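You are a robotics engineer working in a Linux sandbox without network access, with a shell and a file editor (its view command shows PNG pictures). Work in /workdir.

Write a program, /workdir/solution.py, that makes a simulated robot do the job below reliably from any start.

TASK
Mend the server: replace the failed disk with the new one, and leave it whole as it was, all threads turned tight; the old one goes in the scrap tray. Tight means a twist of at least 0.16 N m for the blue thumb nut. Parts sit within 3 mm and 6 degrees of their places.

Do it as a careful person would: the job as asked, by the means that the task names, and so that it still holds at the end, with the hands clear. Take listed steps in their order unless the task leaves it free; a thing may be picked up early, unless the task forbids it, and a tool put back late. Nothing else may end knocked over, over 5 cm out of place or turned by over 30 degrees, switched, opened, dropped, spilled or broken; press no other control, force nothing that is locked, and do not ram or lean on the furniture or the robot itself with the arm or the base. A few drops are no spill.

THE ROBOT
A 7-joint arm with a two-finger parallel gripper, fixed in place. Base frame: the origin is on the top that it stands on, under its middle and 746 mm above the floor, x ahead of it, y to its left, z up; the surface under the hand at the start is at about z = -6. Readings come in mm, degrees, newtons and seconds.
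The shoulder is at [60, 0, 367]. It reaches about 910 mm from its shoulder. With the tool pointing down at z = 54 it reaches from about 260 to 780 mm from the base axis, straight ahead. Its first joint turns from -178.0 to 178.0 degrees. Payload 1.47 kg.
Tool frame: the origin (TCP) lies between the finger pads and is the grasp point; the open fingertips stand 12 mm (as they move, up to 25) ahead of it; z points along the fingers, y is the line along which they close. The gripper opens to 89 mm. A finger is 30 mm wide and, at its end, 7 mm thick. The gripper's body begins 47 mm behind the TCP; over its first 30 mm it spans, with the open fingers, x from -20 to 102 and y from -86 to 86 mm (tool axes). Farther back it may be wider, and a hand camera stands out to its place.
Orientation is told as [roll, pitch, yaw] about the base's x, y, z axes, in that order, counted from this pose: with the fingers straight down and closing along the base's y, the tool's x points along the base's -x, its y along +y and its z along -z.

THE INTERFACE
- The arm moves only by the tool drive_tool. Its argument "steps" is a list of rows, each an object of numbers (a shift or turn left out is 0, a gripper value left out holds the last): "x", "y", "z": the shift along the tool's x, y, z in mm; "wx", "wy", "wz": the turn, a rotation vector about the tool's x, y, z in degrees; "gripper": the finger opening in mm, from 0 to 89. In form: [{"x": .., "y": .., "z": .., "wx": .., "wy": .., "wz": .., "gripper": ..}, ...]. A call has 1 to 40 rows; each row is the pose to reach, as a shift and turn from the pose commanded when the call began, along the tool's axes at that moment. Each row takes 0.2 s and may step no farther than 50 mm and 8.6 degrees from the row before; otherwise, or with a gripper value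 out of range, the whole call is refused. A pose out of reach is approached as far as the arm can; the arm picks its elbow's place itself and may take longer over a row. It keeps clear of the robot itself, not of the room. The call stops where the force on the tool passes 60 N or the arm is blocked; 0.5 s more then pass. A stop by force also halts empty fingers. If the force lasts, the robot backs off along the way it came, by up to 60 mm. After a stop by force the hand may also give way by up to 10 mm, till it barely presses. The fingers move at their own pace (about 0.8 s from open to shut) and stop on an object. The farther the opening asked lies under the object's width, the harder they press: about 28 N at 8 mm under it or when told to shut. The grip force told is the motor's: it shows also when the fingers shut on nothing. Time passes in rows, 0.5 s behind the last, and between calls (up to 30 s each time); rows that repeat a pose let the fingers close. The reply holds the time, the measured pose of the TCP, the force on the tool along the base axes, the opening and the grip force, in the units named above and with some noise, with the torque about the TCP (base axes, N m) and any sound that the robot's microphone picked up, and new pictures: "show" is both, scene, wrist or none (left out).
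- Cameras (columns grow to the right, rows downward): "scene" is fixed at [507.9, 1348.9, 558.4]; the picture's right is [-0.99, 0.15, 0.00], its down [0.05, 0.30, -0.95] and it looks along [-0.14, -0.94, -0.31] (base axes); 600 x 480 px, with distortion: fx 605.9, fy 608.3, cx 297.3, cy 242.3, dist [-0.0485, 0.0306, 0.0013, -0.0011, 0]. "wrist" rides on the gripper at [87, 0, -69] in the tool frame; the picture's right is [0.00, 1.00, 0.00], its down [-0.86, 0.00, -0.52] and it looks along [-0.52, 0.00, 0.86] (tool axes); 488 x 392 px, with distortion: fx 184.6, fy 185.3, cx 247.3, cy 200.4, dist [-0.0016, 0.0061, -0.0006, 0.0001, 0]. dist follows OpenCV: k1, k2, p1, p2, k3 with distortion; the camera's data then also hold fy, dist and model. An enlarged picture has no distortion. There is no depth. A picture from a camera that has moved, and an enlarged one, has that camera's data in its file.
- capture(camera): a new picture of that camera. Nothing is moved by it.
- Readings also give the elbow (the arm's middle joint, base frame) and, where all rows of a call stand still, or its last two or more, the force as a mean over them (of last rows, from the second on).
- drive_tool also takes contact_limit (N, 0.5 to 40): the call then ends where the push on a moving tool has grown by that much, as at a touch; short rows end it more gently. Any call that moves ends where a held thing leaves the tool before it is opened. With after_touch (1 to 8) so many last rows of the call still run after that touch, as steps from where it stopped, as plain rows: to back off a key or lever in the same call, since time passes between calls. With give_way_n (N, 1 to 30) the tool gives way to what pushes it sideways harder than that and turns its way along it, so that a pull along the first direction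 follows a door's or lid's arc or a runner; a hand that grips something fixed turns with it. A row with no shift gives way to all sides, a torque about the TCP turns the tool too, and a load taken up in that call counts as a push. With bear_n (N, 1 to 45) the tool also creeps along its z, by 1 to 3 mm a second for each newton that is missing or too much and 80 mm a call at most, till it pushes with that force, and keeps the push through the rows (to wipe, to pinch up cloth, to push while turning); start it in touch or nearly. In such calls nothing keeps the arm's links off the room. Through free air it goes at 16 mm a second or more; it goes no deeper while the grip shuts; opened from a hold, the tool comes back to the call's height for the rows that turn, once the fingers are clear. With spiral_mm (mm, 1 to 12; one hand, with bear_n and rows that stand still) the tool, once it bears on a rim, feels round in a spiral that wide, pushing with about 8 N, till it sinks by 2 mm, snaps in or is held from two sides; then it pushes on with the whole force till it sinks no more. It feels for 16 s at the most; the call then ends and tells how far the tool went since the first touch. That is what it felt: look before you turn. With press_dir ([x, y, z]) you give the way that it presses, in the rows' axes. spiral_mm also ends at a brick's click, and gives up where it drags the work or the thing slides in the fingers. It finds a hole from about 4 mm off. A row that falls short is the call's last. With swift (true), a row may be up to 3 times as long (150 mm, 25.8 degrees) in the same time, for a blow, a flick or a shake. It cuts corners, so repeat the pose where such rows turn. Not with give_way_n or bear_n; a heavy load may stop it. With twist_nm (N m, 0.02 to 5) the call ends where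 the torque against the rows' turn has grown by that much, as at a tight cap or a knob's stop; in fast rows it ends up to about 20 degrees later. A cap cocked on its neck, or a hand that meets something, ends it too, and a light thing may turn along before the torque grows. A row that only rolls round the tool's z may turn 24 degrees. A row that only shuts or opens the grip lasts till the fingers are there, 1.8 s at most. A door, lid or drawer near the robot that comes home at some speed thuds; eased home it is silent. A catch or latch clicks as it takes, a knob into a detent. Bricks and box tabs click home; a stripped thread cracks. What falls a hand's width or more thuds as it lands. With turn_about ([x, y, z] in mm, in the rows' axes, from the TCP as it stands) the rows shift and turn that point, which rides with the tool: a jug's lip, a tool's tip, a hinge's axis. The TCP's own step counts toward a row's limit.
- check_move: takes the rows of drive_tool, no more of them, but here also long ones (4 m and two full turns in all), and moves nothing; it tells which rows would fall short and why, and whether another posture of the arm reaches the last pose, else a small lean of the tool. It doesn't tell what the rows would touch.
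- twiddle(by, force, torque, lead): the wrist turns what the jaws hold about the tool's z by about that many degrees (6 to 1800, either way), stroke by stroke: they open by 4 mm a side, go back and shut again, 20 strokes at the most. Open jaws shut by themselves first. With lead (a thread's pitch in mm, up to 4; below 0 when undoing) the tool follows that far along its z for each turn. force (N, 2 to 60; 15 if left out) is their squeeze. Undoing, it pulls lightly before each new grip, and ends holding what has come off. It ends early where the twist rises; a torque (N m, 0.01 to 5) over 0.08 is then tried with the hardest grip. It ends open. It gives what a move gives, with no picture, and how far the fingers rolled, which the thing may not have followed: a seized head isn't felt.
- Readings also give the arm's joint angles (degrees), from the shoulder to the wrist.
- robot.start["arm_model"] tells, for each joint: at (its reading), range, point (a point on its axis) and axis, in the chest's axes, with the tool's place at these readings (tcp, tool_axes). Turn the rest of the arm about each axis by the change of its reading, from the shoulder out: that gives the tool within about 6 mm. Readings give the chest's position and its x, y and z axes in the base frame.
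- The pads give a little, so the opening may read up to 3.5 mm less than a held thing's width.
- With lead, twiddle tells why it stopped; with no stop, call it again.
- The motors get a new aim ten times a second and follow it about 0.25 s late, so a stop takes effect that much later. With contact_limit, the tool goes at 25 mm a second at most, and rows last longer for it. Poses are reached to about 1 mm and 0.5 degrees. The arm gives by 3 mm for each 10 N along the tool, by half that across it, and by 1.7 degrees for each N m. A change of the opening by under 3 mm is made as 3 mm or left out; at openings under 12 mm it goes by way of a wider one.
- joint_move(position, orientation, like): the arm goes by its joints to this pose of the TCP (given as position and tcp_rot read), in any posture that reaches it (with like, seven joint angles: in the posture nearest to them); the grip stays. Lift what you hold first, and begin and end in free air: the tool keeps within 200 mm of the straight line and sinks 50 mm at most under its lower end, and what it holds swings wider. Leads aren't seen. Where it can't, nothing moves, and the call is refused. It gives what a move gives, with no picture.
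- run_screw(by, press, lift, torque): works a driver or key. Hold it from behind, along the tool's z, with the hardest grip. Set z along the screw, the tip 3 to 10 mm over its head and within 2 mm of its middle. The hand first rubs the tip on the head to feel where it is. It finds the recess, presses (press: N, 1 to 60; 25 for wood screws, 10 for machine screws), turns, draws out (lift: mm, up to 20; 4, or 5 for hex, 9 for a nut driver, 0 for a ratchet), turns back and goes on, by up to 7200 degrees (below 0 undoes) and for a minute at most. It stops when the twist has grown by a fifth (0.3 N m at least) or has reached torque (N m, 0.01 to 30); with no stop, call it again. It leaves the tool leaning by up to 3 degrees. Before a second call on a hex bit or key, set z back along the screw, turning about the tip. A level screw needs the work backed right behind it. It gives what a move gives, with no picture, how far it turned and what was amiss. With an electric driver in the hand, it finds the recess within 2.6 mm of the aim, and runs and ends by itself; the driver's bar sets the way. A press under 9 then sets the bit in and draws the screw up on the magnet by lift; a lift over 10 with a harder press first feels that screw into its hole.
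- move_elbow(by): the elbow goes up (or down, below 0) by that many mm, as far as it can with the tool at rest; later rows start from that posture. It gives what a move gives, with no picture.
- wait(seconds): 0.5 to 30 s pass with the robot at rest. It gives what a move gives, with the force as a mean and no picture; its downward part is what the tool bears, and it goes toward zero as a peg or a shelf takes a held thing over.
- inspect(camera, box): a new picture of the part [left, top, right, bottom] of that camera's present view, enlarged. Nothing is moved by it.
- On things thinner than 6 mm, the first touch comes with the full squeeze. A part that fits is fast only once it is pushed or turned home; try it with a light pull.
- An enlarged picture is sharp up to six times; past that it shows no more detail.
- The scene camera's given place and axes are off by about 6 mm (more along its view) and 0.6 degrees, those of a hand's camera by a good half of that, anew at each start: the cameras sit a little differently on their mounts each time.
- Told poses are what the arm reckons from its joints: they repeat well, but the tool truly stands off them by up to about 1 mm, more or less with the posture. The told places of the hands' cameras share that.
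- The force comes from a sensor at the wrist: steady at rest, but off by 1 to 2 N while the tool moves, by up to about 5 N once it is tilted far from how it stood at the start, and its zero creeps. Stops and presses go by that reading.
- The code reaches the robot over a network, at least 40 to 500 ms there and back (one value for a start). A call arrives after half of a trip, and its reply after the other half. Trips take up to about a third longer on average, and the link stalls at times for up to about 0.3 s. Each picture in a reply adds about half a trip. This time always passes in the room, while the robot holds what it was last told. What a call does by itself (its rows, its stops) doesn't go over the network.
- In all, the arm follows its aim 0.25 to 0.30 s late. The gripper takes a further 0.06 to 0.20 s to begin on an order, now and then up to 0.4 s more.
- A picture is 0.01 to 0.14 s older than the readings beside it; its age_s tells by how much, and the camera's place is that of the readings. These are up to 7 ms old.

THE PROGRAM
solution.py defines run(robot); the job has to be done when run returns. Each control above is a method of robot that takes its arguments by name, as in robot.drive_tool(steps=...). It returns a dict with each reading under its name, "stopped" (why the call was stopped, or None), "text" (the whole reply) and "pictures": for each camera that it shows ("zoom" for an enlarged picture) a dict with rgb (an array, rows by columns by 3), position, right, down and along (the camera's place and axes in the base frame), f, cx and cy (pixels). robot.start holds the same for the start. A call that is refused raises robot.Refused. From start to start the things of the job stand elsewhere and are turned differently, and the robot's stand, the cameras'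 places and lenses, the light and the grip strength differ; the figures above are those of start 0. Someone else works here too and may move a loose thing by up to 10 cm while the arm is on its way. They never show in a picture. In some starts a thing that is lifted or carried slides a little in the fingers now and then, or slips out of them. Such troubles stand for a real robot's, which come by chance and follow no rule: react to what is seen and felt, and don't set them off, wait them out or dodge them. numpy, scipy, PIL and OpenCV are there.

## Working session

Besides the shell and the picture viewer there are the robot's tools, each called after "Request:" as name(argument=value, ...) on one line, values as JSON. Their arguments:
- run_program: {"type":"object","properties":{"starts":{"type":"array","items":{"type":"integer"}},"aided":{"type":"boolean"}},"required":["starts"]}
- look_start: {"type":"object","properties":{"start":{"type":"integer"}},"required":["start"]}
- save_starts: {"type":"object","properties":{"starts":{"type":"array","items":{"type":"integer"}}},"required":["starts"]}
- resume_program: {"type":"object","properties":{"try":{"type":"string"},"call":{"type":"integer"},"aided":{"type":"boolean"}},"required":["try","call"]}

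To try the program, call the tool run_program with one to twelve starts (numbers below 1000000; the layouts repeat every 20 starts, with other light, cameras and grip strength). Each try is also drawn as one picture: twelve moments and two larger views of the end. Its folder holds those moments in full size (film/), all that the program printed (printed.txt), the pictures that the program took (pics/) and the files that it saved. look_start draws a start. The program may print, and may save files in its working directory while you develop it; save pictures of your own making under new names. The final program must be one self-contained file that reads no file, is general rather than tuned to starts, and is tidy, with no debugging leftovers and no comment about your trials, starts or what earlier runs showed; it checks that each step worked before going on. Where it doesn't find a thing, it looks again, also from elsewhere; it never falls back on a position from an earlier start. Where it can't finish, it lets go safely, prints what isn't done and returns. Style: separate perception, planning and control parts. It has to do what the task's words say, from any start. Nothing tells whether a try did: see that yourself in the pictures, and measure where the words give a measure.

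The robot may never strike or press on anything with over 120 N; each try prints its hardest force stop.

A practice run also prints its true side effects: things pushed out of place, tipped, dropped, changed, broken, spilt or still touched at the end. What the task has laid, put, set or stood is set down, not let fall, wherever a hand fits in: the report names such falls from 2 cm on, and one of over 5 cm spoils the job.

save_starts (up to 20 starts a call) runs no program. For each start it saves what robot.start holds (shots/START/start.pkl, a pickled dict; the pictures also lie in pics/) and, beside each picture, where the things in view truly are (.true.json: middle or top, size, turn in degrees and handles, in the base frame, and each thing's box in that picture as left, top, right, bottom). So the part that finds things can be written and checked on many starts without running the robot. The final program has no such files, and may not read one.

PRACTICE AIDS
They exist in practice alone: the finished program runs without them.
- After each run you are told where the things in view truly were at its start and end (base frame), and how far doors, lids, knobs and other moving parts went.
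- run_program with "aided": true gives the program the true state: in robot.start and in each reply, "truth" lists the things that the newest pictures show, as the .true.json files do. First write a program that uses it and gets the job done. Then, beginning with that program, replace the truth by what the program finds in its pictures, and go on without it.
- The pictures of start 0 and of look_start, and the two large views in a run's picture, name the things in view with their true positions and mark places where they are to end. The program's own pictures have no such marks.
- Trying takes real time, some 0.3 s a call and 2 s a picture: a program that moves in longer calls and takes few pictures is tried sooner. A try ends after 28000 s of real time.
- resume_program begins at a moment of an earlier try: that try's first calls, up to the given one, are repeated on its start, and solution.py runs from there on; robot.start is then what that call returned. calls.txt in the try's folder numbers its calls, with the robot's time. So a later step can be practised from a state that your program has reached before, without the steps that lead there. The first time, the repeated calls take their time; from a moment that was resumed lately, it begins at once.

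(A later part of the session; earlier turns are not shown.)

```bash
cd /workdir; cat src/00_head* src/10_shapes*
```

```text
"""Mend the server: open it, swap the failed disk for the new one, and close it again.

The file has five parts: geometry, the shapes of the things, perception, planning and
control.  Lengths are in mm and angles in degrees; a pose is a 4 x 4 matrix.
"""
from collections import namedtuple
from itertools import combinations, product

import cv2
import numpy as np
from scipy.optimize import least_squares
from scipy.spatial.transform import Rotation


class Trouble(Exception):
    """A step did not work out; it may be tried again."""


# ======================================================================================
# Geometry
# ======================================================================================

def pose(x=0.0, y=0.0, z=0.0, rx=0.0, ry=0.0, rz=0.0):
    """The pose with this shift and this rotation vector."""
    result = np.eye(4)
    result[:3, :3] = Rotation.from_rotvec([rx, ry, rz], degrees=True).as_matrix()
    result[:3, 3] = x, y, z
    return result


def poses(steps):
    """Many poses at once, from rows of a shift and a rotation vector."""
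    result = np.tile(np.eye(4), (len(steps), 1, 1))
    result[:, :3, :3] = Rotation.from_rotvec(steps[:, 3:], degrees=True).as_matrix()
    result[:, :3, 3] = steps[:, :3]
    return result


def inverse(frame):
    return np.linalg.inv(frame)


def offset(frame, other):
    """Shift and rotation vector that lead from one pose to the other, in the first one's axes."""
    step = inverse(frame) @ other
    return np.r_[step[:3, 3], Rotation.from_matrix(step[:3, :3]).as_rotvec(degrees=True)]


def carry(frame, points):
    """Points given in a frame, in the axes that the frame is given in."""
    return np.asarray(points, float) @ frame[:3, :3].T + frame[:3, 3]


def heading(frame):
    """Where the frame's x axis points, seen from above."""
    return np.degrees(np.arctan2(-frame[0, 1], frame[1, 1])) + (180 if frame[2, 2] < 0 else 0)


def bearing(vector):
    return np.degrees(np.arctan2(vector[1], vector[0]))


def lean(frame):
    """How far the frame's z axis is from pointing up."""
    return np.degrees(np.arccos(np.clip(frame[2, 2], -1, 1)))


def upright(frame):
    return pose(*frame[:3, 3], rz=heading(frame))


def raised(frame, by):
    return pose(z=by) @ frame


def wrap(angle, period=360.0):
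    return (angle + period / 2) % period - period / 2


def unit(vectors):
    return vectors / (np.linalg.norm(vectors, axis=-1, keepdims=True) + 1e-12)


# ======================================================================================
# Shapes: what the things look like.  Each has its origin under its middle, z up.
# ======================================================================================

# How the colour (r, g, b) changes on crossing an edge inward.
ANY = (0.0, 0.0, 0.0)
LIGHTER = (0.58, 0.58, 0.58)
DARKER = (-0.58, -0.58, -0.58)


class Shape:
    """Edges, coloured spots and solids of a thing, in its own frame."""

    def __init__(self, period=180, aliases=()):
        self.period = period                 # its outline is the same after this turn (0: round)
        self.aliases = aliases               # moves after which it looks much the same
        self.edges = np.zeros((0, 12))       # point, direction, inward direction, colour change
        self.spots = []                      # (colour, points)
        self.marks = []                      # rows of points on a bright mark and on its ground
        self.solids = []                     # (low corner, high corner, is an upright cylinder)
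        self.posts = []                      # cylinders whose outline shows: x, y, radius, z0, z1

    def add(self, points, along, inward, change):
        columns = np.broadcast_arrays(points, along, inward, change)
        self.edges = np.vstack([self.edges, np.hstack(columns)])

    def line(self, start, end, inward=(0, 0, 0), change=ANY, step=3.0):
        start, end = np.array(start, float), np.array(end, float)
        count = max(1, int(np.linalg.norm(end - start) / step))
        shares = (np.arange(count)[:, None] + 0.5) / count
        self.add(start + shares * (end - start), unit(end - start), inward, change)

    def rectangle(self, x, y, z, length, width, change=ANY, step=3.0):
        a, b = length / 2, width / 2
        for side in (-1, 1):
            self.line((x - a, y + side * b, z), (x + a, y + side * b, z), (0, -side, 0), change, step)
            self.line((x + side * a, y - b, z), (x + side * a, y + b, z), (-side, 0, 0), change, step)

    def ring(self, x, y, z, radius, change=ANY, count=24):
        angle = np.arange(count) * 2 * np.pi / count
        out = np.c_[np.cos(angle), np.sin(angle), 0 * angle]
        self.add((x, y, z) + radius * out, np.cross((0, 0, 1), out), -out, change)

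    def paint(self, colour, xs, ys, zs):
        self.spots.append((colour, np.array(list(product(xs, ys, zs)), float)))

    def box(self, x, y, length, width, z0, z1):
        low, high = (x - length / 2, y - width / 2, z0), (x + length / 2, y + width / 2, z1)
        self.solids.append((np.array(low), np.array(high), False))

    def walls(self, length, width, thickness, height):
        for side in (-1, 1):
            self.box(0, side * (width - thickness) / 2, length, thickness, 0, height)
            self.box(side * (length - thickness) / 2, 0, thickness, width, 0, height)

    def cylinder(self, x, y, radius, z0, z1):
        low, high = (x - radius, y - radius, z0), (x + radius, y + radius, z1)
        self.solids.append((np.array(low), np.array(high), True))

    def bounds(self):
        return (np.min([solid[0] for solid in self.solids], axis=0),
                np.max([solid[1] for solid in self.solids], axis=0))

    def middle(self):
        return np.mean(self.bounds(), axis=0)

    def hull(self):
        """The box around the shape, as a shape."""
        shape = Shape()
        shape.solids = [(*self.bounds(), False)]
        return shape

    def edges_from(self, eye):
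        """All edges, with the outlines of the cylinders as they show from this point."""
        outlines = Shape()
        for x, y, radius, z0, z1 in self.posts:
            toward = np.array([eye[0] - x, eye[1] - y, 0.0])
            near = radius / max(np.linalg.norm(toward), 1.01 * radius)
            for side in (-1, 1):
                out = near * unit(toward) + side * np.sqrt(1 - near ** 2) * np.cross((0, 0, 1), unit(toward))
                outlines.line((x, y, z0) + radius * out, (x, y, z1) + radius * out, step=1.5)
        return np.vstack([self.edges, outlines.edges])

    def hides(self, points, eye, margin):
        """Which points the solids, grown by the margin, hide from the eye."""
        ray = eye - points + 1e-9
        hidden = np.zeros(len(points), bool)
        for low, high, is_round in self.solids:
            ends = (low - margin - points) / ray, (high + margin - points) / ray
            enter, leave = np.minimum(*ends).max(1).clip(0), np.maximum(*ends).min(1).clip(None, 1)
            if is_round:
                start, flat = points[:, :2] - (low + high)[:2] / 2, ray[:, :2]
                square = (flat ** 2).sum(1)
                middle = -(start * flat).sum(1) / square
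                miss = ((start + middle[:, None] * flat) ** 2).sum(1)
                half = np.sqrt((((high[0] - low[0]) / 2 + margin) ** 2 - miss).clip(0) / square)
                enter, leave = np.maximum(enter, middle - half), np.minimum(leave, middle + half)
            hidden |= enter < leave
        return hidden


STUDS = (-58.0, 58.0)                        # along the server's x
SLOTS = (-36.0, -12.0, 12.0, 36.0)
STUD_TOP = 160.0
DISK_SEAT, BAR_SEAT, FAN_SEAT, HOOD_SEAT, NUT_SEAT = 14.0, 122.0, 132.0, 84.0, 148.0
NUT_HEIGHT, DISK_HEIGHT, MAT_HEIGHT = 14.0, 108.0, 6.0
FINGER_WIDTH = 30.0


def hood_shape():
    shape = Shape(aliases=[pose(x) for x in (-12, -6, 6, 12)])
    shape.walls(148, 86, 2, 64)
    shape.box(0, 0, 148, 86, 62, 64)
    shape.box(0, 0, 52, 14, 64, 81)
    shape.rectangle(0, 0, 64, 148, 86)
    shape.rectangle(0, 0, 0, 148, 86, step=5)
    for x, y in product((-74, 74), (-43, 43)):
        shape.line((x, y, 0), (x, y, 64), step=5)
    for x, y in product(np.arange(-45, 46, 6), (-26, 26)):
        shape.rectangle(x, y, 64, 2.8, 20, DARKER, step=9)
    for x in STUDS:
        shape.ring(x, 0, 64, 3.25, DARKER, count=16)
    shape.paint('grey', (-68, -52, 52, 68), (-34, -22, 22, 34), [64])
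    shape.paint('grey', (-50, 0, 50), (-20, 20), [0])
    return shape


def fan_shape():
    shape = Shape()
    shape.box(0, 0, 96, 48, 0, 14)
    shape.box(0, 0, 134, 24, 0, 14)
    for end, side, z in product((-1, 1), (-1, 1), (0, 14)):
        shape.line((end * 5, side * 24, z), (end * 43, side * 24, z))
        shape.line((end * 49, side * 12, z), (end * 65, side * 12, z))
        shape.line((end * 67, 0, z), (end * 67, side * 10, z), step=2)
    for end in (-1, 1):
        shape.ring(end * 24, 0, 14, 6.3, LIGHTER)
        shape.ring(end * 24, 0, 14, 8.45)
        for z in (0, 14):
            shape.ring(end * 24, 0, z, 21.85)
            shape.ring(end * 58, 0, z, 3.25, count=16)
        for side, way in product((-1, 1), repeat=2):     # the struts under the hub
            shape.line((end * 24 + 2 * way, 1.5 * side, 0), (end * 24 + 9 * way, 1.5 * side, 0),
                       (0, -side, 0), DARKER, step=2)
            shape.line((end * 24 + 1.5 * side, 2 * way, 0), (end * 24 + 1.5 * side, 9 * way, 0),
                       (-side, 0, 0), DARKER, step=2)
    shape.paint('black', (-64, -50, 0, 50, 64), (-7, 7), (0, 14))
    shape.paint('black', (-36, -12, 12, 36), (-24, 24), [7])
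    return shape


def bar_shape():
    shape = Shape()
    shape.box(0, 0, 134, 24, 2, 10)
    shape.box(0, 0, 96, 22, 0, 2)
    for z in (2, 10):
        for side in (-1, 1):
            shape.line((-65, side * 12, z), (65, side * 12, z), step=4)
            shape.line((side * 67, -10, z), (side * 67, 10, z), step=1.5)
            shape.ring(side * 58, 0, z, 3.25, count=16)
    shape.rectangle(0, 0, 0, 96, 22, DARKER)
    shape.paint('yellow', np.arange(-60, 61, 15), (-8, 8), [10])
    shape.paint('yellow', (-63, -53, 53, 63), (-8, 8), [2])
    shape.paint('grey', np.arange(-40, 41, 20), (-6, 6), [0])
    return shape


def nut_shape():
    """A knurled wheel on a collar."""
    shape = Shape(period=0, aliases=[pose(z=NUT_HEIGHT + 3, ry=180)])
    shape.cylinder(0, 0, 12.42, 3, NUT_HEIGHT)
    shape.cylinder(0, 0, 5.5, 0, 3)
    shape.ring(0, 0, NUT_HEIGHT, 12.42, count=50)
    shape.ring(0, 0, 3, 12.42, count=38)
    for z in (0, NUT_HEIGHT):
        shape.ring(0, 0, z, 2.8, count=24)
    shape.paint('blue', (-7, 7), (-7, 0, 7), (3, NUT_HEIGHT))
    shape.paint('blue', (-8.8, 8.8), (-8.8, 8.8), (5, 8.5, 12))
    return shape


def disk_shape(colour, tint=ANY):
    """A disk with its label toward x and a bright hub behind.  Cap and tags have a colour; the foot is keyed."""
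    shape = Shape(aliases=[pose(rz=180)])
    shape.box(0, 0, 7, 70, 0, 107.7)
    for side, change in ((-1, tint), (1, DARKER)):
        shape.line((side * 3.5, -33, 107.7), (side * 3.5, 33, 107.7))
        shape.line((-2.7, side * 35, 107.7), (2.7, side * 35, 107.7), step=0.8)
        shape.line((side * 3.5, -33, 100), (side * 3.5, 33, 100), step=6)
        for way in (-1, 1):
            shape.line((way * 3.5, side * 35, 3), (way * 3.5, side * 35, 106), step=4)
            shape.line((side * 4.4, -21, 89 + 8 * way), (side * 4.4, 21, 89 + 8 * way), (0, 0, -way), change)
            shape.line((side * 4.4, 22 * way, 82), (side * 4.4, 22 * way, 96), (0, -way, 0), change)
    shape.line((3.5, -33, 4.3), (3.5, 33, 4.3), (0, 0, 1), LIGHTER)
    shape.line((3.5, -33, 0), (3.5, 33, 0), step=4)
    shape.line((-3.5, -22, 4), (-3.5, 11, 4))
    shape.line((-3.5, 13, 0), (-3.5, 33, 0))
    angle = np.radians(np.arange(-70, 71, 7))
    out = np.c_[0 * angle, np.sin(angle), -np.cos(angle)]
    shape.add((-4.2, 0, 68.5) + 14.3 * out, np.cross((1, 0, 0), out), -out, LIGHTER)
    shape.marks.append(np.array([list(product([-4.5], (-y, y), (64, 68, 72))) for y in (6, 22)]))
    shape.paint(colour, [0], (-30, -22, 22, 30), [DISK_HEIGHT])
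    shape.paint(colour, (-3.5, 3.5), np.arange(-28, 29, 8), [104])
    return shape


def failed_disk_shape():
    shape = disk_shape('red', (1, 0, 0))
    shape.paint('not red', (-3.5, 3.5), (-24, -8, 8, 24), (15, 40, 65))
    return shape


def tray_shape():
    shape = Shape()
    shape.walls(106, 140, 3, 30)
    shape.rectangle(0, 0, 30, 106, 140, step=4)
    shape.rectangle(0, 0, 30, 100, 134, step=8)
    shape.rectangle(0, 0, 0, 106, 140, step=8)
    shape.paint('red', (-46, 46), np.arange(-60, 61, 20), [30])
    return shape


def stud_shape(places=(0.0,), foot=NUT_SEAT + 2):
    shape = Shape(period=0)
    for x in places:
        shape.cylinder(x, 0, 2.55, 0, STUD_TOP - 1.1)
        shape.ring(x, 0, STUD_TOP, 1.48, count=16)
        shape.ring(x, 0, STUD_TOP - 1.1, 2.55, count=8)
        shape.posts.append((x, 0, 2.55, foot, STUD_TOP - 2))
    return shape


def case_shape():
    shape = stud_shape(STUDS, foot=125)
    shape.period = 180
    shape.walls(148, 86, 2.5, HOOD_SEAT)
    shape.box(0, 0, 158, 96, 0, 22)          # with the brackets that it stands in
    shape.rectangle(0, 0, HOOD_SEAT, 148, 86)
    return shape


def mat_shape():
    shape = Shape()
    shape.box(0, 0, 660, 280, -MAT_HEIGHT, 0)
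    shape.rectangle(0, 0, 0, 660, 280, step=12)
    shape.paint('green', np.arange(-315, 316, 70), (-125, 125), [0])
    return shape


def block_shape(*boxes):
    """Something that is only ever in the way."""
    shape = Shape()
    for box in boxes:
        shape.box(*box)
    return shape


def stand_shape():
    return block_shape((0, -31, 20, 18, 0, 28), (0, 31, 20, 18, 0, 28))


def hand_shape(opening, whole=True):
    """Fingers, knuckles and body in the tool's frame; the whole hand also has wrist and camera."""
    shape, tip = Shape(), fingertip(opening)
    inner, outer = opening / 2, 59 + opening / 3
    for side in (-1, 1):
        shape.box(0, side * (inner + 6.5), FINGER_WIDTH, 13, tip - 55, tip)
        shape.box(0, side * (inner + outer) / 2, 36, outer - inner, -95, tip - 44)
    shape.box(0, 0, 68, 112, -95, -47)
    if whole:
        shape.box(-10, 0, 104, 112, -215, -80)
        shape.box(0, 0, 200, 130, -310, -215)
        shape.box(72, 0, 76, 36, -138, -58)
    return shape


def fingertip(opening):
    """How far the fingertips stand ahead of the TCP."""
    return float(np.interp(opening, (36, 48, 70, 89), (24, 23, 18, 12)))
```

```bash
cd /workdir; cat src/20_perception.py
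```

```text
# ======================================================================================
# Perception: pictures in, poses out
# ======================================================================================

# Middle hue, how far the hue may be off, and least saturation.
COLOURS = {'blue': (210, 28, 0.3), 'yellow': (44, 22, 0.5), 'red': (0, 26, 0.36),
           'green': (135, 50, 0.14), 'deep green': (130, 35, 0.32)}

# How far a thing may be from where it is expected: shifts and turns in its own axes.
RESTING = (6, 6, 0.3, 0.1, 0.1, 6)
LOOSE = (6, 6, 5, 3, 3, 6)
TUMBLED = (3, 3, 3, 1, 1, 1)
UNKNOWN = (9, 9, 9, 9, 9, 9)
ON_STUD = (0.3, 0.3, 3, 0.3, 0.3, 0.1)
GRIPPED = (2, 0.5, 2, 0.3, 2, 0.5)
GRIPPED_ROUND = (1, 0.5, 0.7, 0.3, 1, 0.1)

LIKELY = 0.45                                # the support of a fit that is worth a closer look
CONFIRMED = 0.62                             # the least support that is believed from several sides
FOUND = 0.68                                 # the same from one side
PLAIN = 0.88                                 # the support that leaves no doubt

Fit = namedtuple('Fit', 'pose support')      # support: share of the edges that were found
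Match = namedtuple('Match', 'points normals pixels weights scale')


def colour_mask(rgb, colour):
    """Which of these pixels have the named colour."""
    if colour.startswith('not '):
        return ~colour_mask(rgb, colour[4:])
    hsv = cv2.cvtColor(np.asarray(rgb, np.float32).reshape(1, -1, 3) / 255, cv2.COLOR_RGB2HSV)
    hue, saturation, value = np.moveaxis(hsv.reshape(np.shape(rgb)), -1, 0)
    if colour in ('grey', 'black'):
        return ((saturation < 0.38) | (value < 0.1)) & ((value < 0.33) | (colour == 'grey'))
    middle, spread, least = COLOURS[colour]
    return (abs(wrap(hue - middle)) < spread) & (saturation > least) & (value > 0.07)


class View:
    """A picture with its camera; `screens` are the (shape, pose) of what may be in the way."""

    def __init__(self, picture, mount=np.eye(4), screens=()):
        self.rgb = cv2.GaussianBlur(np.asarray(picture['rgb'], np.float32), (0, 0), 0.9)
        self.focal = picture['f']
        self.centre = np.array([picture['cx'], picture['cy']]) - 0.5
        self.told = pose(*picture['position'])
        axes = np.array([picture['right'], picture['down'], picture['along']]).T
        self.told[:3, :3] = Rotation.from_matrix(axes).as_matrix()
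        self.camera = self.told @ mount
        self.screens = list(screens)

    def pixels(self, local):
        """Where points given in the camera's frame show."""
        return self.centre + self.focal * local[..., :2] / np.maximum(local[..., 2:], 1.0)

    def project(self, points):
        return self.pixels(carry(inverse(self.camera), points))

    def on_level(self, pixels, z):
        """The points at this height that show at these pixels."""
        flat = (np.atleast_2d(pixels) - self.centre) / self.focal
        rays = np.c_[flat, np.ones(len(flat))] @ self.camera[:3, :3].T
        eye = self.camera[:3, 3]
        return eye + rays * (z - eye[2]) / np.minimum(rays[:, 2:], -1e-3)

    def holds(self, pixels):
        return ((pixels > 2) & (pixels < np.array(self.rgb.shape[1::-1]) - 3)).all(-1)

    def sample(self, pixels, image=None):
        """The picture's values (or those of an image like it) at a table of pixels."""
        pixels = np.asarray(pixels, np.float32)
        border = cv2.BORDER_REPLICATE if image is None else cv2.BORDER_CONSTANT
        return cv2.remap(self.rgb if image is None else image, pixels, None, cv2.INTER_LINEAR,
                         borderMode=border)

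    def shows(self, shape, place, points):
        """Which points of a shape are in the picture and not hidden."""
        eye, world = self.camera[:3, 3], carry(place, points)
        seen = self.holds(self.project(world)) & ~shape.hides(points, carry(inverse(place), eye), -0.15)
        lifted = world + 3 * unit(eye - world)       # clear of whatever the thing lies on
        for other, where in self.screens:
            if other is not shape:
                back = inverse(where)
                seen &= ~other.hides(carry(back, lifted), carry(back, eye), 0.8)
        return seen

    def grain(self, blur):
        """The way that edges run at each pixel, as cosine and sine of twice their angle."""
        across, down = (cv2.Sobel(self.rgb, -1, *order) / (8 * (self.rgb.mean(2, keepdims=True) + 40))
                        for order in ((1, 0), (0, 1)))
        power = (across ** 2 + down ** 2).sum(2, keepdims=True)
        field = np.dstack([(across ** 2 - down ** 2).sum(2), (2 * across * down).sum(2)])
        field = cv2.GaussianBlur(field / (power + 0.03 ** 2), (0, 0), blur) * max(1.0, blur / 1.5)
        return field / np.maximum(1, np.linalg.norm(field, axis=2, keepdims=True))

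    def visible_edges(self, shape, place):
        edges = shape.edges_from(carry(inverse(place), self.camera[:3, 3]))
        return edges[self.shows(shape, place, edges[:, :3])]

    def trace(self, edges, place):
        """Pixels, inward normals and pixels per mm of a shape's edges."""
        frame = inverse(self.camera) @ place
        local = carry(frame, edges[:, :3])
        pixels = self.pixels(local)
        along = unit(self.pixels(carry(frame, edges[:, :3] + 0.1 * edges[:, 3:6])) - pixels)
        inward = self.pixels(carry(frame, edges[:, :3] + 0.1 * edges[:, 6:9])) - pixels
        normals = along[:, ::-1] * (1, -1)
        normals[(normals * inward).sum(1) < 0] *= -1
        return pixels, normals, self.focal / np.maximum(local[:, 2], 1.0)


def match_edges(view, edges, place, reach):
    """For each edge point, the likeliest edge in the picture within about `reach` mm across it."""
    pixels, normals, scale = view.trace(edges, place)
    span = np.maximum(reach * scale, 1.5)
    steps = np.arange(-int(span.max()) - 3, int(span.max()) + 4)
    line = pixels[:, None] + steps[:, None] * normals[:, None]
    aside = (normals[:, ::-1] * (1, -1))[:, None]
    profile = np.mean([view.sample(line + k * aside) for k in (-1.5, 0, 1.5)], axis=0)
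    slope = np.gradient(profile, axis=1) / (profile.mean((1, 2), keepdims=True) + 40)
    change = edges[:, None, 9:]
    strength = np.where(change.any(2), (slope * change).sum(2), np.linalg.norm(slope, axis=2)).clip(0)
    left, middle, right = strength[:, :-2], strength[:, 1:-1], strength[:, 2:]
    at = steps[1:-1] + (0.5 * (right - left) / np.maximum(2 * middle - left - right, 1e-9)).clip(-1, 1)
    sharp = np.linalg.norm(slope - cv2.blur(slope, (13, 1)), axis=2)[:, 1:-1] > 0.012    # unlike a shadow's
    clear = ((middle >= left) & (middle > right) & (middle > 0.018) & sharp) * middle / (middle + 0.05)
    merit = clear * (1 - (at / (1.3 * span[:, None])) ** 2).clip(0)
    best = np.arange(len(edges)), merit.argmax(1)
    weights = clear[best] * (merit[best] > 0)
    return Match(edges[:, :3], normals, pixels + at[best][:, None] * normals, weights, scale)


def misfit(view, match, frame):
    """How far (mm) each edge lies from its match, with the shape at `frame` before the camera."""
    return ((view.pixels(carry(frame, match.points)) - match.pixels) * match.normals).sum(1) / match.scale


def worth(pixels, scale):
    """How much each edge point counts: those that crowd on one spot of a picture share it."""
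    cells = pixels // (3 * np.median(scale)) @ (1, 1e4)
    _, which, crowd = np.unique(cells, return_inverse=True, return_counts=True)
    return 1 / crowd[which]


def lacks_mark(view, shape, place):
    """Whether a bright mark of a shape ought to show, and does not."""
    levels = [np.median(view.sample(view.project(carry(place, points))).mean(2), axis=1)
              for points in shape.marks if view.shows(shape, place, np.vstack(points)).all()]
    return any(mark < 1.5 * ground for mark, ground in levels)


def refine(views, shape, guess, slack, reach=2.5):
    """Fit a shape's edges to pictures.  `slack` tells how far the guess may be off, for the
    three shifts and three turns in the shape's own axes."""
    def errors(place):
        return np.concatenate([misfit(view, match, inverse(view.camera) @ place) for view, match in matches])

    place, stiffness = guess, np.diag(1 / np.square([*slack[:5], slack[5] if shape.period else 0.01]))
    for width in (reach, reach, 0.6 * reach, 1.0, 0.7, 0.6):
        visible = [(view, view.visible_edges(shape, place)) for view in views]
        matches = [(view, match_edges(view, edges, place, width)) for view, edges in visible if len(edges) >= 12]
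        if not matches:
            return Fit(guess, 0.0)
        clearness = np.concatenate([match.weights for _, match in matches])
        width = max(width, 1.2 / np.median(matches[0][1].scale))
        for _ in range(3):
            error = errors(place)
            slopes = np.array([errors(place @ step) - error for step in NUDGES]).T / NUDGE
            weights = clearness / (1 + (error / (0.4 * width)) ** 2) * 1500 / len(error)
            pull = slopes.T @ (weights * error) + stiffness @ offset(guess, place)
            place = place @ pose(*-np.linalg.solve(slopes.T * weights @ slopes + stiffness, pull))
    found = (clearness > 0) & (abs(errors(place)) < 0.8 * width)
    support = np.average(found, weights=np.concatenate([worth(match.pixels, match.scale) for _, match in matches]))
    return Fit(place, support * (0.85 if any(lacks_mark(view, shape, place) for view in views) else 1))


NUDGE = 0.01
NUDGES = [pose(*step) for step in NUDGE * np.eye(6)]


def colour_share(view, shape, place):
    """The share of a shape's visible spots that have their colour."""
    hits = []
    for colour, points in shape.spots:
        points = points[view.shows(shape, place, points)]
        if len(points):
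            hits.extend(colour_mask(view.sample(view.project(carry(place, points))[None]), colour)[0])
    return np.mean(hits) if hits else 1.0


def search(view, shape, guess, radius, turn, count=6):
    """The likeliest poses of a shape within this distance and turn of a guess, at its height."""
    low, high = shape.bounds()
    scale = view.focal / np.linalg.norm(carry(guess, (0, 0, high[2])) - view.camera[:3, 3])
    step = max(min(radius / 12, 2.0), 1.2 / scale)
    grain = view.grain(0.7 * step * scale)
    masks = {colour: colour_mask(view.rgb, colour).astype(np.float32) for colour, _ in shape.spots}
    turn = min(turn, shape.period / 2)
    angles = np.linspace(-turn, turn, 1 + 2 * int(np.radians(turn) * max(high[:2]) / (1.5 * step) + 0.5))
    tiles = int(np.ceil(radius / 40))
    centres = (2 * np.arange(tiles) + 1 - tiles) * radius / tiles
    fine = np.arange(-radius / tiles, radius / tiles, step)
    shifts = np.array([(x, y, 0) for x, y in product(fine, fine)])
    moved = (shifts @ view.camera[:3, :3])[:, None].astype(np.float32)
    ranked = []
    for x, y, angle in product(centres, centres, angles):
        place = pose(*guess[:3, 3] + (x, y, 0), rz=angle) @ pose(*-guess[:3, 3]) @ guess
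        frame = inverse(view.camera) @ place
        tint = sum(view.sample(view.pixels(carry(frame, points) + moved), masks[colour]).mean(1)
                   for colour, points in shape.spots) / max(len(shape.spots), 1)
        if tiles > 1 and shape.spots and tint.max() < 0.2:
            continue
        eye = inverse(frame)[:3, 3]
        edges = shape.edges_from(eye)
        edges = edges[~shape.hides(edges[:, :3], eye, -0.15)]
        edges = edges[np.linspace(0, len(edges) - 1, min(len(edges), 110)).astype(int)]
        normals = view.trace(edges, place)[1]
        doubled = np.c_[normals[:, 0] ** 2 - normals[:, 1] ** 2, 2 * normals[:, 0] * normals[:, 1]]
        met = view.sample(view.pixels(carry(frame, edges[:, :3]).astype(np.float32) + moved), grain)
        score = met.reshape(len(shifts), -1) @ doubled.ravel() / len(edges) + 0.4 * tint
        ranked += [(score[k], pose(*shifts[k]) @ place) for k in np.argsort(-score)[:12]]
    chosen = []
    for _, place in sorted(ranked, key=lambda entry: -entry[0]):
        if all(np.linalg.norm(carry(place, low) - carry(other, low)) > 2.5 * step for other in chosen):
            chosen.append(place)
            if len(chosen) == count:
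                break
    return chosen


def best_of(fits):
    return max(fits, key=lambda fit: fit.support)


def unless_beaten(fit, rivals, by):
    return best_of([fit] + [rival for rival in rivals if rival.support > fit.support + by])


def locate(view, shape, guess, slack, radius=8, turn=6):
    """The best fit of a shape near a guess.  The wider the search, the more its colour counts."""
    def fitted(start):
        place, support = refine([view], shape, start, slack)
        return Fit(place, support * min(1.0, (0.4 if radius > 12 else 0.8) + colour_share(view, shape, place)))

    fit = best_of(map(fitted, [guess] + (search(view, shape, guess, radius, turn) if radius else [])))
    return unless_beaten(fit, [fitted(fit.pose @ alias) for alias in shape.aliases], by=0.04 if shape.period else 0.1)


def locate_among(view, shape, guesses, slack, radius, turn):
    """The best fit near any of the guesses; one that lies askew to them has to be clearly better."""
    fit = best_of(locate(view, shape, guess, slack, radius, turn) for guess in guesses)
    return fit if fit.support >= PLAIN else unless_beaten(fit, [locate(view, shape, fit.pose, LOOSE)], by=0.1)


def likeness(view, shape, places, blur):
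    """How well a picture, blurred by so many mm, shows a shape at each of many poses."""
    def spread(points):
        """Rays and pixels of points at each pose, and whether they face the camera."""
        local = turns @ points.T.astype(np.float32) + shifts
        rays = local[:, :2] / np.maximum(local[:, 2:], 1)
        pixels = rays.transpose(0, 2, 1) * np.float32(view.focal) + view.centre.astype(np.float32)
        return rays, pixels, np.array([~shape.hides(points, middle + 400 * way, -0.15) for way in ways])[nearest]

    frames, middle = (inverse(view.camera) @ places).astype(np.float32), shape.middle()
    turns, shifts = frames[:, :3, :3], frames[:, :3, 3:]
    ways = unit(np.array([way for way in product((-3, -1, 0, 1, 3), repeat=3) if 3 in np.abs(way)]))
    nearest = (np.einsum('nij,ni->nj', turns, turns @ middle + shifts[..., 0]) @ ways.T).argmin(1)
    sigma = max(0.7 * blur * view.focal / np.median(abs(shifts[:, 2])), 0.5)

    count = int(min(len(shape.edges), 60 + 300 / blur ** 2))
    edges = shape.edges[np.linspace(0, len(shape.edges) - 1, count).astype(int)].astype(np.float32)
    rays, pixels, facing = spread(edges[:, :3])
    along = turns @ edges[:, 3:6].T
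    across, down = (along[:, :2] - rays * along[:, 2:]).transpose(1, 0, 2)
    length = np.hypot(across, down) + 1e-6
    grain = view.sample(pixels, view.grain(sigma))
    met = (grain[..., 0] * (down ** 2 - across ** 2) - grain[..., 1] * 2 * across * down) / length
    shares = edges[:, 3:6] ** 2
    weights = facing * (shares @ (1 / (shares.mean(0) + 0.05)))      # edges along x, y and z count alike
    score = (met * weights).sum(1) / ((length * weights).sum(1) + count / 2)

    hits, spots = 0, 1
    for colour, points in shape.spots:
        _, pixels, facing = spread(points)
        mask = cv2.GaussianBlur(colour_mask(view.rgb, colour).astype(np.float32), (0, 0), sigma)
        hits, spots = hits + (view.sample(pixels, mask) * facing).sum(1), spots + facing.sum(1)
    return score + 0.4 * hits / spots


def sift(views, shape, places, count=20):
    """The likeliest few poses, found by thinning out many and shaking the rest ever more finely."""
    def scores(places, blur):
        seen = np.any([view.shows(Shape(), np.eye(4), (places @ middle)[:, :3, 3]) for view in views], axis=0)
        return seen * np.concatenate([sum(likeness(view, shape, some, blur) for view in views)
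                                      for some in np.array_split(places, len(places) // 30000 + 1)])

    random, middle, brood = np.random.default_rng(0), pose(*shape.middle()), 12
    score = scores(places, 7)
    for blur, keep in zip(np.geomspace(7, 1, 14), np.geomspace(4800, 120, 14).astype(int)):
        steps = random.normal(0, 0.6 * blur, (keep * brood, 6)) * random.integers(0, 2, (keep * brood, 6))
        steps[::brood] = 0
        places = places[np.argsort(-score)[:keep]].repeat(brood, 0) @ middle @ poses(steps) @ inverse(middle)
        score = scores(places, blur).reshape(keep, brood)
        places, score = places[brood * np.arange(keep) + score.argmax(1)], score.max(1)
    chosen, corners = [], shape.bounds()
    for place in places[np.argsort(-score)]:
        if all(abs(carry(place, corners) - carry(other, corners)).max() > 6 for other in chosen):
            chosen.append(place)
    return chosen[:count]


def locate_anywhere(views, shape, guess, places):
    """The best fit of a shape to several pictures, out of a guess and a great many other poses."""
    def weighed(start):
        place = refine(views, shape, start, UNKNOWN, 4).pose
        traces = [view.trace(np.vstack([shape.edges[0], view.visible_edges(shape, place)]), place) for view in views]
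        counts = [worth(pixels, scale).sum() for pixels, _, scale in traces]
        supports = [refine([view], shape, place, TUMBLED, 1.5).support * min(1, 0.5 + colour_share(view, shape, place))
                    for view in views]
        support = np.average(supports, weights=counts) * min(1, np.mean(counts) / (0.18 * len(shape.edges)))
        return (support - 0.45) * np.sqrt(sum(counts)), Fit(place, support)

    def best(starts):
        return max(map(weighed, starts), key=lambda entry: entry[0])[1]

    place = best([guess] + sift(views, shape, places)).pose
    return best([place] + [place @ alias for alias in shape.aliases])


def calibrate(views, shape, places):
    """How the hand camera truly sits on its mount, from views of one thing that stood still.
    Gives the correction, the thing's pose and the misfit that is left (mm)."""
    matches = [match_edges(view, view.visible_edges(shape, place), place, 0.6)
               for view, place in zip(views, places)]

    def errors(change):
        mount, place = pose(*change[:6]), places[-1] @ pose(*change[6:])
        return np.concatenate([misfit(view, match, inverse(view.told @ mount) @ place) * np.sqrt(match.weights)
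                               for view, match in zip(views, matches)] + [change[:3] / 8, change[3:6]])

    best = least_squares(errors, np.zeros(12))
    return pose(*best.x[:6]), places[-1] @ pose(*best.x[6:]), np.std(best.fun)


def spot_server(view):
    """Poses of the server that pairs of blue nuts over a green mat suggest, likeliest first."""
    count, _, stats, centres = cv2.connectedComponentsWithStats(colour_mask(view.rgb, 'blue').astype(np.uint8))
    eye, height = view.camera[:3, 3], NUT_SEAT + 10
    blobs = []
    for k in range(1, count):
        point = view.on_level(centres[k], height)[0]
        size = np.sqrt(stats[k, cv2.CC_STAT_AREA]) * ((point - eye) @ view.camera[:3, 2]) / view.focal
        if 9 < size < 36:
            blobs.append((point, size))
    around = np.array([(x, y, 0) for x in range(-200, 201, 40) for y in (-100, -70, 70, 100)])
    ranked = []
    for (one, size), (other, other_size) in combinations(blobs, 2):
        apart = abs(np.linalg.norm(one - other) - (STUDS[1] - STUDS[0]))
        place = pose(*(one + other)[:2] / 2, rz=bearing(one - other))
        if apart < 35 and 300 < np.hypot(*place[:2, 3]) < 760:
            green = colour_mask(view.sample(view.project(carry(place, around))[None]), 'green').mean()
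            if green > 0.25:
                ranked.append((apart / 20 + abs(size - other_size) / 8 - 3 * green, place))
    return [place for _, place in sorted(ranked, key=lambda entry: entry[0])]


def locate_hood(view, server):
    """The hood of a roughly known server, while neither its height nor the camera is sure."""
    shape, slack = hood_shape(), (9, 9, 9, 1, 1, 4)
    fit = best_of(locate(view, shape, server @ pose(z=HOOD_SEAT + rise), slack, 16, 5) for rise in range(-20, 21, 8))
    return locate(view, shape, fit.pose, slack)


def locate_held(view, shape, guess, tool):
    """The fit of a shape between the fingers, where it may have slid or swivelled."""
    slack = GRIPPED if shape.period else GRIPPED_ROUND
    fit = refine([view], shape, guess, slack)
    if fit.support >= PLAIN:
        return fit
    pivot, turns = tool @ pose(z=15), (-10, -5, 0, 5, 10) if shape.period else [0]
    starts = [pivot @ pose(x, 0, z, ry=turn) @ inverse(pivot) @ guess
              for x, z, turn in product((-5, 0, 5), (-3, 0, 3, 6, 9), turns)]
    starts += [guess @ alias for alias in shape.aliases if shape.period]
    best = best_of(refine([view], shape, start, GRIPPED) for start in starts)
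    return refine([view], shape, best.pose, GRIPPED) if best.support > fit.support + 0.05 else fit


def clutter(view, points):
    """Which of these points of a plain top are unlike the rest in colour or brightness."""
    rgb = view.sample(view.project(points)[None])[0] + 10
    seen = view.shows(Shape(), np.eye(4), points)
    ratio = np.log(rgb / np.median(rgb[seen] if seen.any() else rgb, axis=0))
    return seen & ((abs(ratio.mean(1)) > 0.8) | (np.ptp(ratio, axis=1) > 0.35))


def failed_slots(view, server):
    """The slots whose disk has a red cap."""
    shares = [colour_share(view, disk_shape('red'), server @ pose(x, 0, DISK_SEAT)) for x in SLOTS]
    return [x for x, share in zip(SLOTS, shares) if share > max(0.3, 0.6 * max(shares))]
```

```bash
cd /workdir; sed -n 1,400p src/50_job.py
```

```text
PITCH, THREAD_TURNS = 1.0, 6.0
TIGHT, AMPLE = 0.16, 0.26                    # N m: the twist that a nut needs, and that with a margin
SERVER_HEIGHT, HEADROOM = 165.0, 23.0


class Job:
    """The steps of the repair.  Each looks before it acts and checks what it did."""

    def __init__(self, robot):
        self.robot = robot
        self.arm = Arm(robot)
        self.cameras = Cameras(robot, self.arm)
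        self.server = Thing('server', case_shape())
        self.mat = Thing('mat', mat_shape())
        self.tray = Thing('scrap tray', tray_shape())
        self.stand = Thing('stand of the new disk', stand_shape())
        self.nuts = [Thing(f'{which} thumb nut', nut_shape(), nut_grips(), pose(x, 0, NUT_SEAT), entry=12, pull=6)
                     for which, x in zip(('first', 'second'), STUDS)]
        self.hood = Thing('hood', hood_shape(), hood_grips(), pose(z=HOOD_SEAT), entry=14)
        self.fan = Thing('fan deck', fan_shape(), fan_grips(), pose(z=FAN_SEAT), entry=28)
        self.bar = Thing('clamp bar', bar_shape(), bar_grips(), pose(z=BAR_SEAT), entry=38)
        self.old = Thing('failed disk', failed_disk_shape(), disk_grips(), entry=70, pull=40)
        self.new = Thing('new disk', disk_shape('deep green', (0, 1, 0)), disk_grips(), entry=70, pull=40)
        self.good = [Thing('good disk', disk_shape('grey'), seat=pose(x, 0, DISK_SEAT)) for x in SLOTS]
        self.covers, self.disks = [self.hood, self.fan, self.bar], [self.old, self.new]
        self.fixtures = []                   # (shape, pose) of whatever else stands on the bench
        self.no_parking = []                 # (shape, pose) of spaces to set nothing down in
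        self.held, self.hold = None, None    # the part in the hand, and its pose in the tool's frame
        self.in_work = self.grip = self.origin = None        # the part last taken, how, and where from

    # ---- What is where ----

    def parts(self):
        return self.covers + self.disks + self.nuts + self.good

    def things(self):
        """All things whose place is known."""
        everything = [self.server, self.tray, self.stand] + self.parts()
        return [thing for thing in everything if thing.place is not None and not thing.lost]

    def level(self):
        """The height of the mat's top."""
        known = [thing.place[2, 3] for thing in (self.mat, self.server) if thing.place is not None]
        return known[0] if known else 0.0

    def ground(self, point):
        """The height of the mat, or of the bench beside it, under a point."""
        beside = abs(carry(inverse(self.mat.place), point)) > self.mat.shape.bounds()[1]
        return self.level() - MAT_HEIGHT * beside[:2].any()

    def seat_of(self, part):
        return self.server.place @ part.seat

    def over_server(self, part):
        return part in self.parts() and (abs(carry(inverse(self.server.place), part.middle())[:2]) < (85, 55)).all()

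    def is_seated(self, part):
        """Whether a part is in its seat, or a nut on its thread."""
        if part.seat is None:
            return False
        miss = inverse(self.seat_of(part)) @ part.place
        rise, turn = (PITCH * THREAD_TURNS, 0) if part in self.nuts else (0, wrap(heading(miss), 180))
        return np.hypot(*miss[:2, 3]) < 2.5 and -2.5 < miss[2, 3] < rise + 2.5 and max(lean(miss), abs(turn)) < 4

    def note(self, thing, place):
        """A thing is here; the server's mounted parts have gone along with it."""
        if not thing.shape.period and abs(lean(place) - 90) < 80:      # of a round thing, keep y level
            place = place @ pose(rz=bearing(place[2]))
        thing.place, thing.lost = place, False
        for part in self.parts() if thing is self.server else ():
            if part.mounted:
                part.place = place @ part.seat

    def looks_of(self, thing):
        """The shape that a thing is known by, and where on it that sits: the closed server by its hood."""
        closed = thing is self.server and self.hood.mounted
        return (self.hood.shape, self.hood.seat) if closed else (thing.shape, np.eye(4))

    def view_of(self, shape, places, margin):
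        """A picture of the space around a shape's edges, at these places."""
        if self.held:
            self.held.place = self.arm.tool @ self.hold
        points = np.vstack([carry(place, shape.edges[:, :3]) + (x, y, 0)
                            for place, x, y in product(places, (-margin, margin), (-margin, margin))])
        screens = [(thing.shape, thing.place) for thing in self.things()]
        if not shape.period:                 # keep a nut from being taken for its twin
            screens += [(nut.shape, nut.place @ np.diag([1.7, 1.7, 1.7, 1])) for nut in self.nuts if not nut.lost]
        return self.cameras.wrist(points, screens)

    def sight(self, thing, guesses=None, slack=None, radius=8, turn=6):
        """Look for a thing near its place or near guesses, from where the hand is.  True if found."""
        shape, shift = self.looks_of(thing)
        guesses = [guess @ shift for guess in guesses or [thing.place]]
        slack = slack or (RESTING if lean(guesses[0]) < 1 else TUMBLED)
        fit = locate_among(self.view_of(shape, guesses, max(radius, 8)), shape, guesses, slack, radius, turn)
        if fit.support >= FOUND:
            self.note(thing, fit.pose @ inverse(shift))
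        return fit.support >= FOUND

    def sight_mounted(self, part):
        """Look for a part in its seat, or for a nut along its stud."""
        seat = self.seat_of(part)
        if part in self.nuts:
            return self.sight(part, [seat @ pose(z=rise) for rise in (0, 2, 4, 6)], ON_STUD, radius=0)
        return self.sight(part, [seat])

    def look_down_on(self, thing):
        """Bring the hand over a thing."""
        self.goes_well(self.straighten)
        top = extent(*thing.shape.bounds(), thing.place)[1][2]
        point = within_reach(thing.middle(), self.mat.place, 285, 670)
        tool = tool_over(pose(*point[:2]), top + 85, heading(self.server.place))
        self.travel(self.overhead(tool), thing.grips[0].opening if thing.grips and not self.held else None)

    def find(self, thing):
        """Go over a thing and measure its place; look further if it has been moved."""
        if thing.mounted:
            self.find(self.server)
            if thing is self.hood or self.sight_mounted(thing):
                return
        for _ in range(3):
            if not thing.lost:
                self.look_down_on(thing)
                if self.sight(thing):
                    return
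            self.hunt(thing)
            if lean(thing.place) > 1:
                return
        raise Trouble(f'the {thing.name} cannot be made out')

    def haunts(self, thing):
        """Where a lost thing may be, likeliest first: points, and how far around them."""
        shape, shift = self.looks_of(thing)
        last, top = carry(thing.place @ shift, shape.middle()), carry(self.server.place, (0, 0, NUT_SEAT))
        if thing in self.parts() and np.hypot(*(last - top)[:2]) < 130 and last[2] > top[2] - 100:
            yield top, 60
        below = np.r_[last[:2], self.level() + shift[2, 3] + 20]
        yield below, 220
        for turn in range(0, 360, 90):
            yield below + carry(pose(rz=heading(self.server.place) + turn), (300, 0, 0)), 220

    def look_round(self, thing, point, radius, last):
        """The best fit of a thing near a point, to pictures from three sides."""
        shape, shift = self.looks_of(thing)
        middle, views = shape.middle(), []
        for tool in stations(point, self.ceiling(DOWNWARD) + 10, self.mat.place):
            self.goes_well(self.travel, tool, None if self.held else 89)
            views.append(self.view_of(shape, [pose(*point, rz=turn) @ pose(*-middle) for turn in (0, 90)], radius + 20))
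        places = scatter(shape, last, point, radius, self.level() + shift[2, 3], tumbles=thing in self.parts())
        return locate_anywhere(views, shape, last, places)

    def hunt(self, thing):
        """Search for a thing that is not where it was: in its seat, near by, and then all round."""
        shape, shift = self.looks_of(thing)
        thing.lost, thing.mounted = True, False
        if thing.seat is not None and self.over_server(thing):
            self.look_down_on(self.server)
            if self.sight_mounted(thing) and self.is_seated(thing):
                thing.mounted = True
                return
            thing.lost = True
        for point, radius in self.haunts(thing):
            fit = self.look_round(thing, point, radius, thing.place @ shift)
            if fit.support >= LIKELY:
                fit = self.look_round(thing, carry(fit.pose, shape.middle()), 20, fit.pose)
                if fit.support >= CONFIRMED:
                    self.note(thing, (upright(fit.pose) if lean(fit.pose) < 2 else fit.pose) @ inverse(shift))
                    thing.mounted = self.is_seated(thing)
                    return self.straighten()
        raise Trouble(f'the {thing.name} is not to be seen')

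    # ---- Getting to know the bench ----

    def vantage_points(self):
        """Where to look for the server: where the scene camera suggests, then all round."""
        for guess in spot_server(self.cameras.scene())[:2]:
            yield guess[:3, 3]
        for turn in (0, 25, -25):
            yield from_polar(400, polar(self.robot.start['position'])[1] + turn, 0)

    def find_server(self):
        """Find the closed server, and learn from its hood how the hand camera sits."""
        for point in self.vantage_points():
            self.travel(lookout(point, 340, polar(point)[1]), opening=89)
            for guess in spot_server(self.cameras.wrist())[:2]:
                fit = locate_hood(self.view_of(self.hood.shape, [guess @ self.hood.seat], 25), guess)
                if fit.support >= FOUND:
                    return self.calibrate_on(fit.pose)
        raise Trouble('the server is not to be seen')

    def calibrate_on(self, hood):
        views, places = [], []
        away = azimuth(hood)
        for camera, tilt, height in ((away - 95, 20, 185), (away - 5, 0, 160), (away + 85, 0, 160),
                                     (outward(hood), 30, 230)):
            self.travel(tool_over(upright(hood), height, camera) @ pose(ry=tilt))
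            views.append(self.view_of(self.hood.shape, [hood], 18))
            fit = locate_hood(views[-1], upright(hood) @ inverse(self.hood.seat))
            if fit.support < FOUND:
                raise Trouble('the hood was lost from sight')
            places.append(fit.pose)
        mount, hood, left = calibrate(views, self.hood.shape, places)
        if left > 0.6:
            raise Trouble('the views of the hood disagree')
        self.cameras.mount = mount
        top = carry(hood, (0, 0, NUT_SEAT - HOOD_SEAT))
        self.note(self.server, pose(*top, rz=outward(hood)) @ pose(z=-NUT_SEAT))

    def survey(self):
        """Find the mat, the scrap tray and the new disk."""
        server = self.server.place
        for turn in (0, 60, -60):
            self.travel(lookout(carry(server, (-70, 0, 0)), 314, heading(server) + turn), opening=89)
            view = self.view_of(self.mat.shape, [server], 120)
            for thing, radius, turning in ((self.mat, 120, 6), (self.tray, 360, 40), (self.new, 300, 6)):
                if thing.place is None:
                    fit = locate(view, thing.shape, server, RESTING, radius, turning)
                    if fit.support >= 0.5:
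                        thing.place = pose(*fit.pose[:2, 3], server[2, 3], rz=heading(fit.pose))
            if all(thing.place is not None for thing in (self.mat, self.tray, self.new)):
                mat = self.mat.place = self.mat.place @ pose(rz=180 * (inverse(self.mat.place)[1, 3] > 0))
                litter = [(x, y, 10, 10, 0, 100) for x, y, _ in APRON[clutter(view, carry(mat, APRON))]]
                self.fixtures = [backdrop(mat), (block_shape(*litter), mat)]
                self.stand.place = self.new.place
                return
        raise Trouble('the mat, the scrap tray or the new disk is not to be seen')

    # ---- Handling ----

    def ceiling(self, tool):
        """The TCP's height at which the hand, turned like this, and its load pass over everything."""
        bodies = [(hand_shape(36), tool)] + ([(self.held.shape, tool @ self.hold)] if self.held else [])
        tops = [extent(*thing.shape.bounds(), thing.place)[1][2] for thing in self.things() if thing is not self.held]
        unseen = self.level() + SERVER_HEIGHT + DISK_HEIGHT * any(part.lost for part in self.parts())
        return max(tops + [unseen]) + HEADROOM + tool[2, 3] - undersides(bodies).min()

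    def overhead(self, tool):
        """A tool pose, raised into free air."""
        return raised(tool, max(self.ceiling(tool) - tool[2, 3], 0))

    def travel(self, target, opening=None):
        """Go to a pose by way of free air, and feel the way down to it."""
        arm, here = self.arm, self.arm.aim
        height = max(map(self.ceiling, [here] + arm.route([target], 100)))
        if np.hypot(*(target - here)[:2, 3]) < 10 and np.linalg.norm(offset(here, target)[3:]) < 10:
            height = min(height, here[2, 3])
        elif here[2, 3] < height - 3:
            arm.move(drawn_in(raised(here, height - here[2, 3])), step=30)
        descent = height - target[2, 3] if height > target[2, 3] + 3 else 0
        above = drawn_in(raised(target, descent))
        if abs(offset(arm.aim, above)).max() > 1 or abs((opening or arm.opening) - arm.opening) > 3:
            arm.move(above, step=30 if self.held else 45, opening=opening)
        if descent and arm.twisted(by=90):
            arm.move(drawn_in(raised(above, 70)))
            self.goes_well(arm.untwist, arm.aim)
            arm.move(above)
        if descent and arm.feel(target, 8):
            raise Trouble('something is in the way of the hand')

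    def straighten(self):
        """Give the arm its natural posture again, in free air and with an empty hand."""
        arm = self.arm
        if arm.twisted(by=30) and not self.held:
            place = arm.aim if self.server.place is None else self.server.place
            height = max(self.ceiling(DOWNWARD) + 70, arm.aim[2, 3])
            tool = drawn_in(tool_over(pose(*place[:2, 3]), height, azimuth(place)))
            self.goes_well(arm.move, drawn_in(raised(arm.aim, height - arm.aim[2, 3])), tool)
            if arm.tool[2, 3] > height - 80:
                arm.untwist(tool)

    def obstacles(self, *without):
        return [(thing.shape, thing.place) for thing in self.things() if thing not in without] + self.fixtures

    def gets_to(self, *tools):
        """Whether the arm can come down to some tool poses, and rise from them with a load."""
        near = tools[0] @ pose(z=-STAND_OFF)
        high = drawn_in(raised(self.overhead(tools[-1]), 70))
        return self.arm.reaches(drawn_in(self.overhead(near)), near, *tools, high)

    def choose_grip(self, part, without=()):
        """The best grip that there is room for on a part, or would be without some others; those
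        that have failed come last."""
        middle, obstacles = part.middle(), [] if part.mounted else self.obstacles(part, *without)
        grips = grip_choices(part, part.place, self.ground(middle), polar(middle)[1], obstacles)
        for grip in sorted(grips, key=lambda grip: part.failures(grip) + (leeway(part.place @ grip.tool)[0] < 0)):
            if (grip.plain or not part.mounted) and self.gets_to(part.place @ grip.tool):
                return grip
        return None

    def choose_push(self, part, without=()):
        """The same for a way to push a part that lies on the bench."""
        ways = pushes(part, self.ground(part.middle()), self.mat.place, self.obstacles(part, *without))
        for tool, shift in () if self.over_server(part) else ways:
            if self.gets_to(tool, pose(*shift) @ tool):
                return tool, shift
        return None

    def make_room(self, part):
        """Move aside the fewest loose parts that keep the hand from a part, or else push it clear."""
        loose = [other for other in self.nuts + self.covers
                 if other is not part and not other.mounted and self.choose_grip(other)]
        around = block_shape((0, 0, 380, 260, 0, 200)), pose(*part.middle()[:2], rz=heading(self.mat.place))
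        for choose, count in product((self.choose_grip, self.choose_push), range(len(loose) + 1)):
            for others in combinations(loose, count):
                way = choose(part, others)
                if way:
                    for other in others:
                        self.pick_up(other)
                        self.park(around)
                    return None if others else self.push_along(part, *way)
        raise Trouble(f'there is no way to grip the {part.name}')

    def push_along(self, part, tool, shift):
        """Push a part over the bench with the shut fingers."""
        arm = self.arm
        part.pushed_toward.append(round(bearing(shift)))
        self.travel(tool @ pose(z=-STAND_OFF), opening=1)
        if arm.feel(tool, 4, step=3):
            raise Trouble(f'the fingers met something beside the {part.name}')
        arm.feel(pose(*shift) @ tool, 7)
        part.place = pose(*(arm.tool - tool)[:2, 3] - 10 * unit(shift)[:2]) @ part.place
        arm.move(pose(*-4 * unit(shift)) @ arm.aim)
        arm.feel(arm.aim @ pose(z=-STAND_OFF), 10)

    def stays(self, part, within):
        """Look again whether a part is still where it was just seen, and keep the grip aimed at it."""
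        middle, tool = part.middle(), part.place @ self.grip.tool
        if not self.sight(part):
            return False
        self.grip = min(part.grips, key=lambda grip: abs(offset(tool, part.place @ grip.tool)).sum())
        return np.linalg.norm(part.middle() - middle) < within

    def reach_for(self, part, camera=None):
        """Put the open fingers round a part, after a last look from close by.  A nut can be
        gripped with the camera toward a given heading."""
        arm = self.arm
        for _ in range(6):
            self.find(part)
            if camera is None:
                grip = self.choose_grip(part)
            elif not self.is_seated(part):
                raise Trouble(f'the {part.name} is not on its stud')
            else:
                part.place = part.place @ pose(rz=camera - heading(part.place))
                grip = next(grip for grip in part.grips if grip.plain)
            if not grip:
                self.make_room(part)
                continue
            self.grip = grip
            self.travel(part.place @ self.grip.tool @ pose(z=-STAND_OFF), self.grip.opening)
            if not self.stays(part, 6):
                continue
            if not arm.feel(part.place @ self.grip.tool @ pose(z=-STAND_OFF / 2), 6):
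                arm.trim()
                if not self.stays(part, 2):
                    continue
                tool = part.place @ self.grip.tool
                if not arm.feel(tool, 5, step=3) or offset(arm.tool, tool)[2] < (2 if part.mounted else 5):
                    return
            part.failed_grips.append(self.grip)
            raise Trouble(f'the fingers met something on their way to the {part.name}')
        raise Trouble(f'the {part.name} does not stay in its place')

    def grasp(self, part):
        """Shut the fingers on a part and lift it."""
        self.arm.shut(self.grip.width)
        self.held, self.hold = part, inverse(self.arm.tool) @ part.place
        self.in_work, self.origin = part, part.place
        self.lift()
        part.failed_grips, part.pushed_toward = [], []

    def lift(self):
        """Draw the held part straight up, out of whatever guides it."""
        part, arm = self.held, self.arm
        part.place = arm.tool @ self.hold
        clear = self.level() + (STUD_TOP + 12 if self.over_server(part) else 40)
        rise = max(clear - undersides([(part.shape, part.place)]).min(), 20)
        start, mounted, part.mounted = arm.aim, part.mounted, False
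        if arm.feel(raised(start, 10), part.pull, step=2.5) or arm.feel(raised(start, rise), 10):
            arm.move(start, step=5)
            self.let_go()
            part.mounted = mounted
            part.failed_grips.append(self.grip)
            raise Trouble(f'the {part.name} is stuck')
        self.check_hold()

    def check_hold(self):
        """See that the part is still in the hand, and how it sits there now."""
        part = self.held
        self.arm.check_width(self.grip.width)
        view = self.view_of(part.shape, [self.arm.tool @ self.hold], 9)
        tool = self.cameras.tool_of(view)
        fit = locate_held(view, part.shape, tool @ self.hold, tool)
        if fit.support < 0.55:
            raise Trouble(f'the {part.name} cannot be made out in the hand')
        part.place, self.hold = fit.pose, inverse(tool) @ fit.pose

    def pick_up(self, part):
        """Take a part in a plain grip.  One that allows none is first set down in a better way."""
        for _ in range(5):
```

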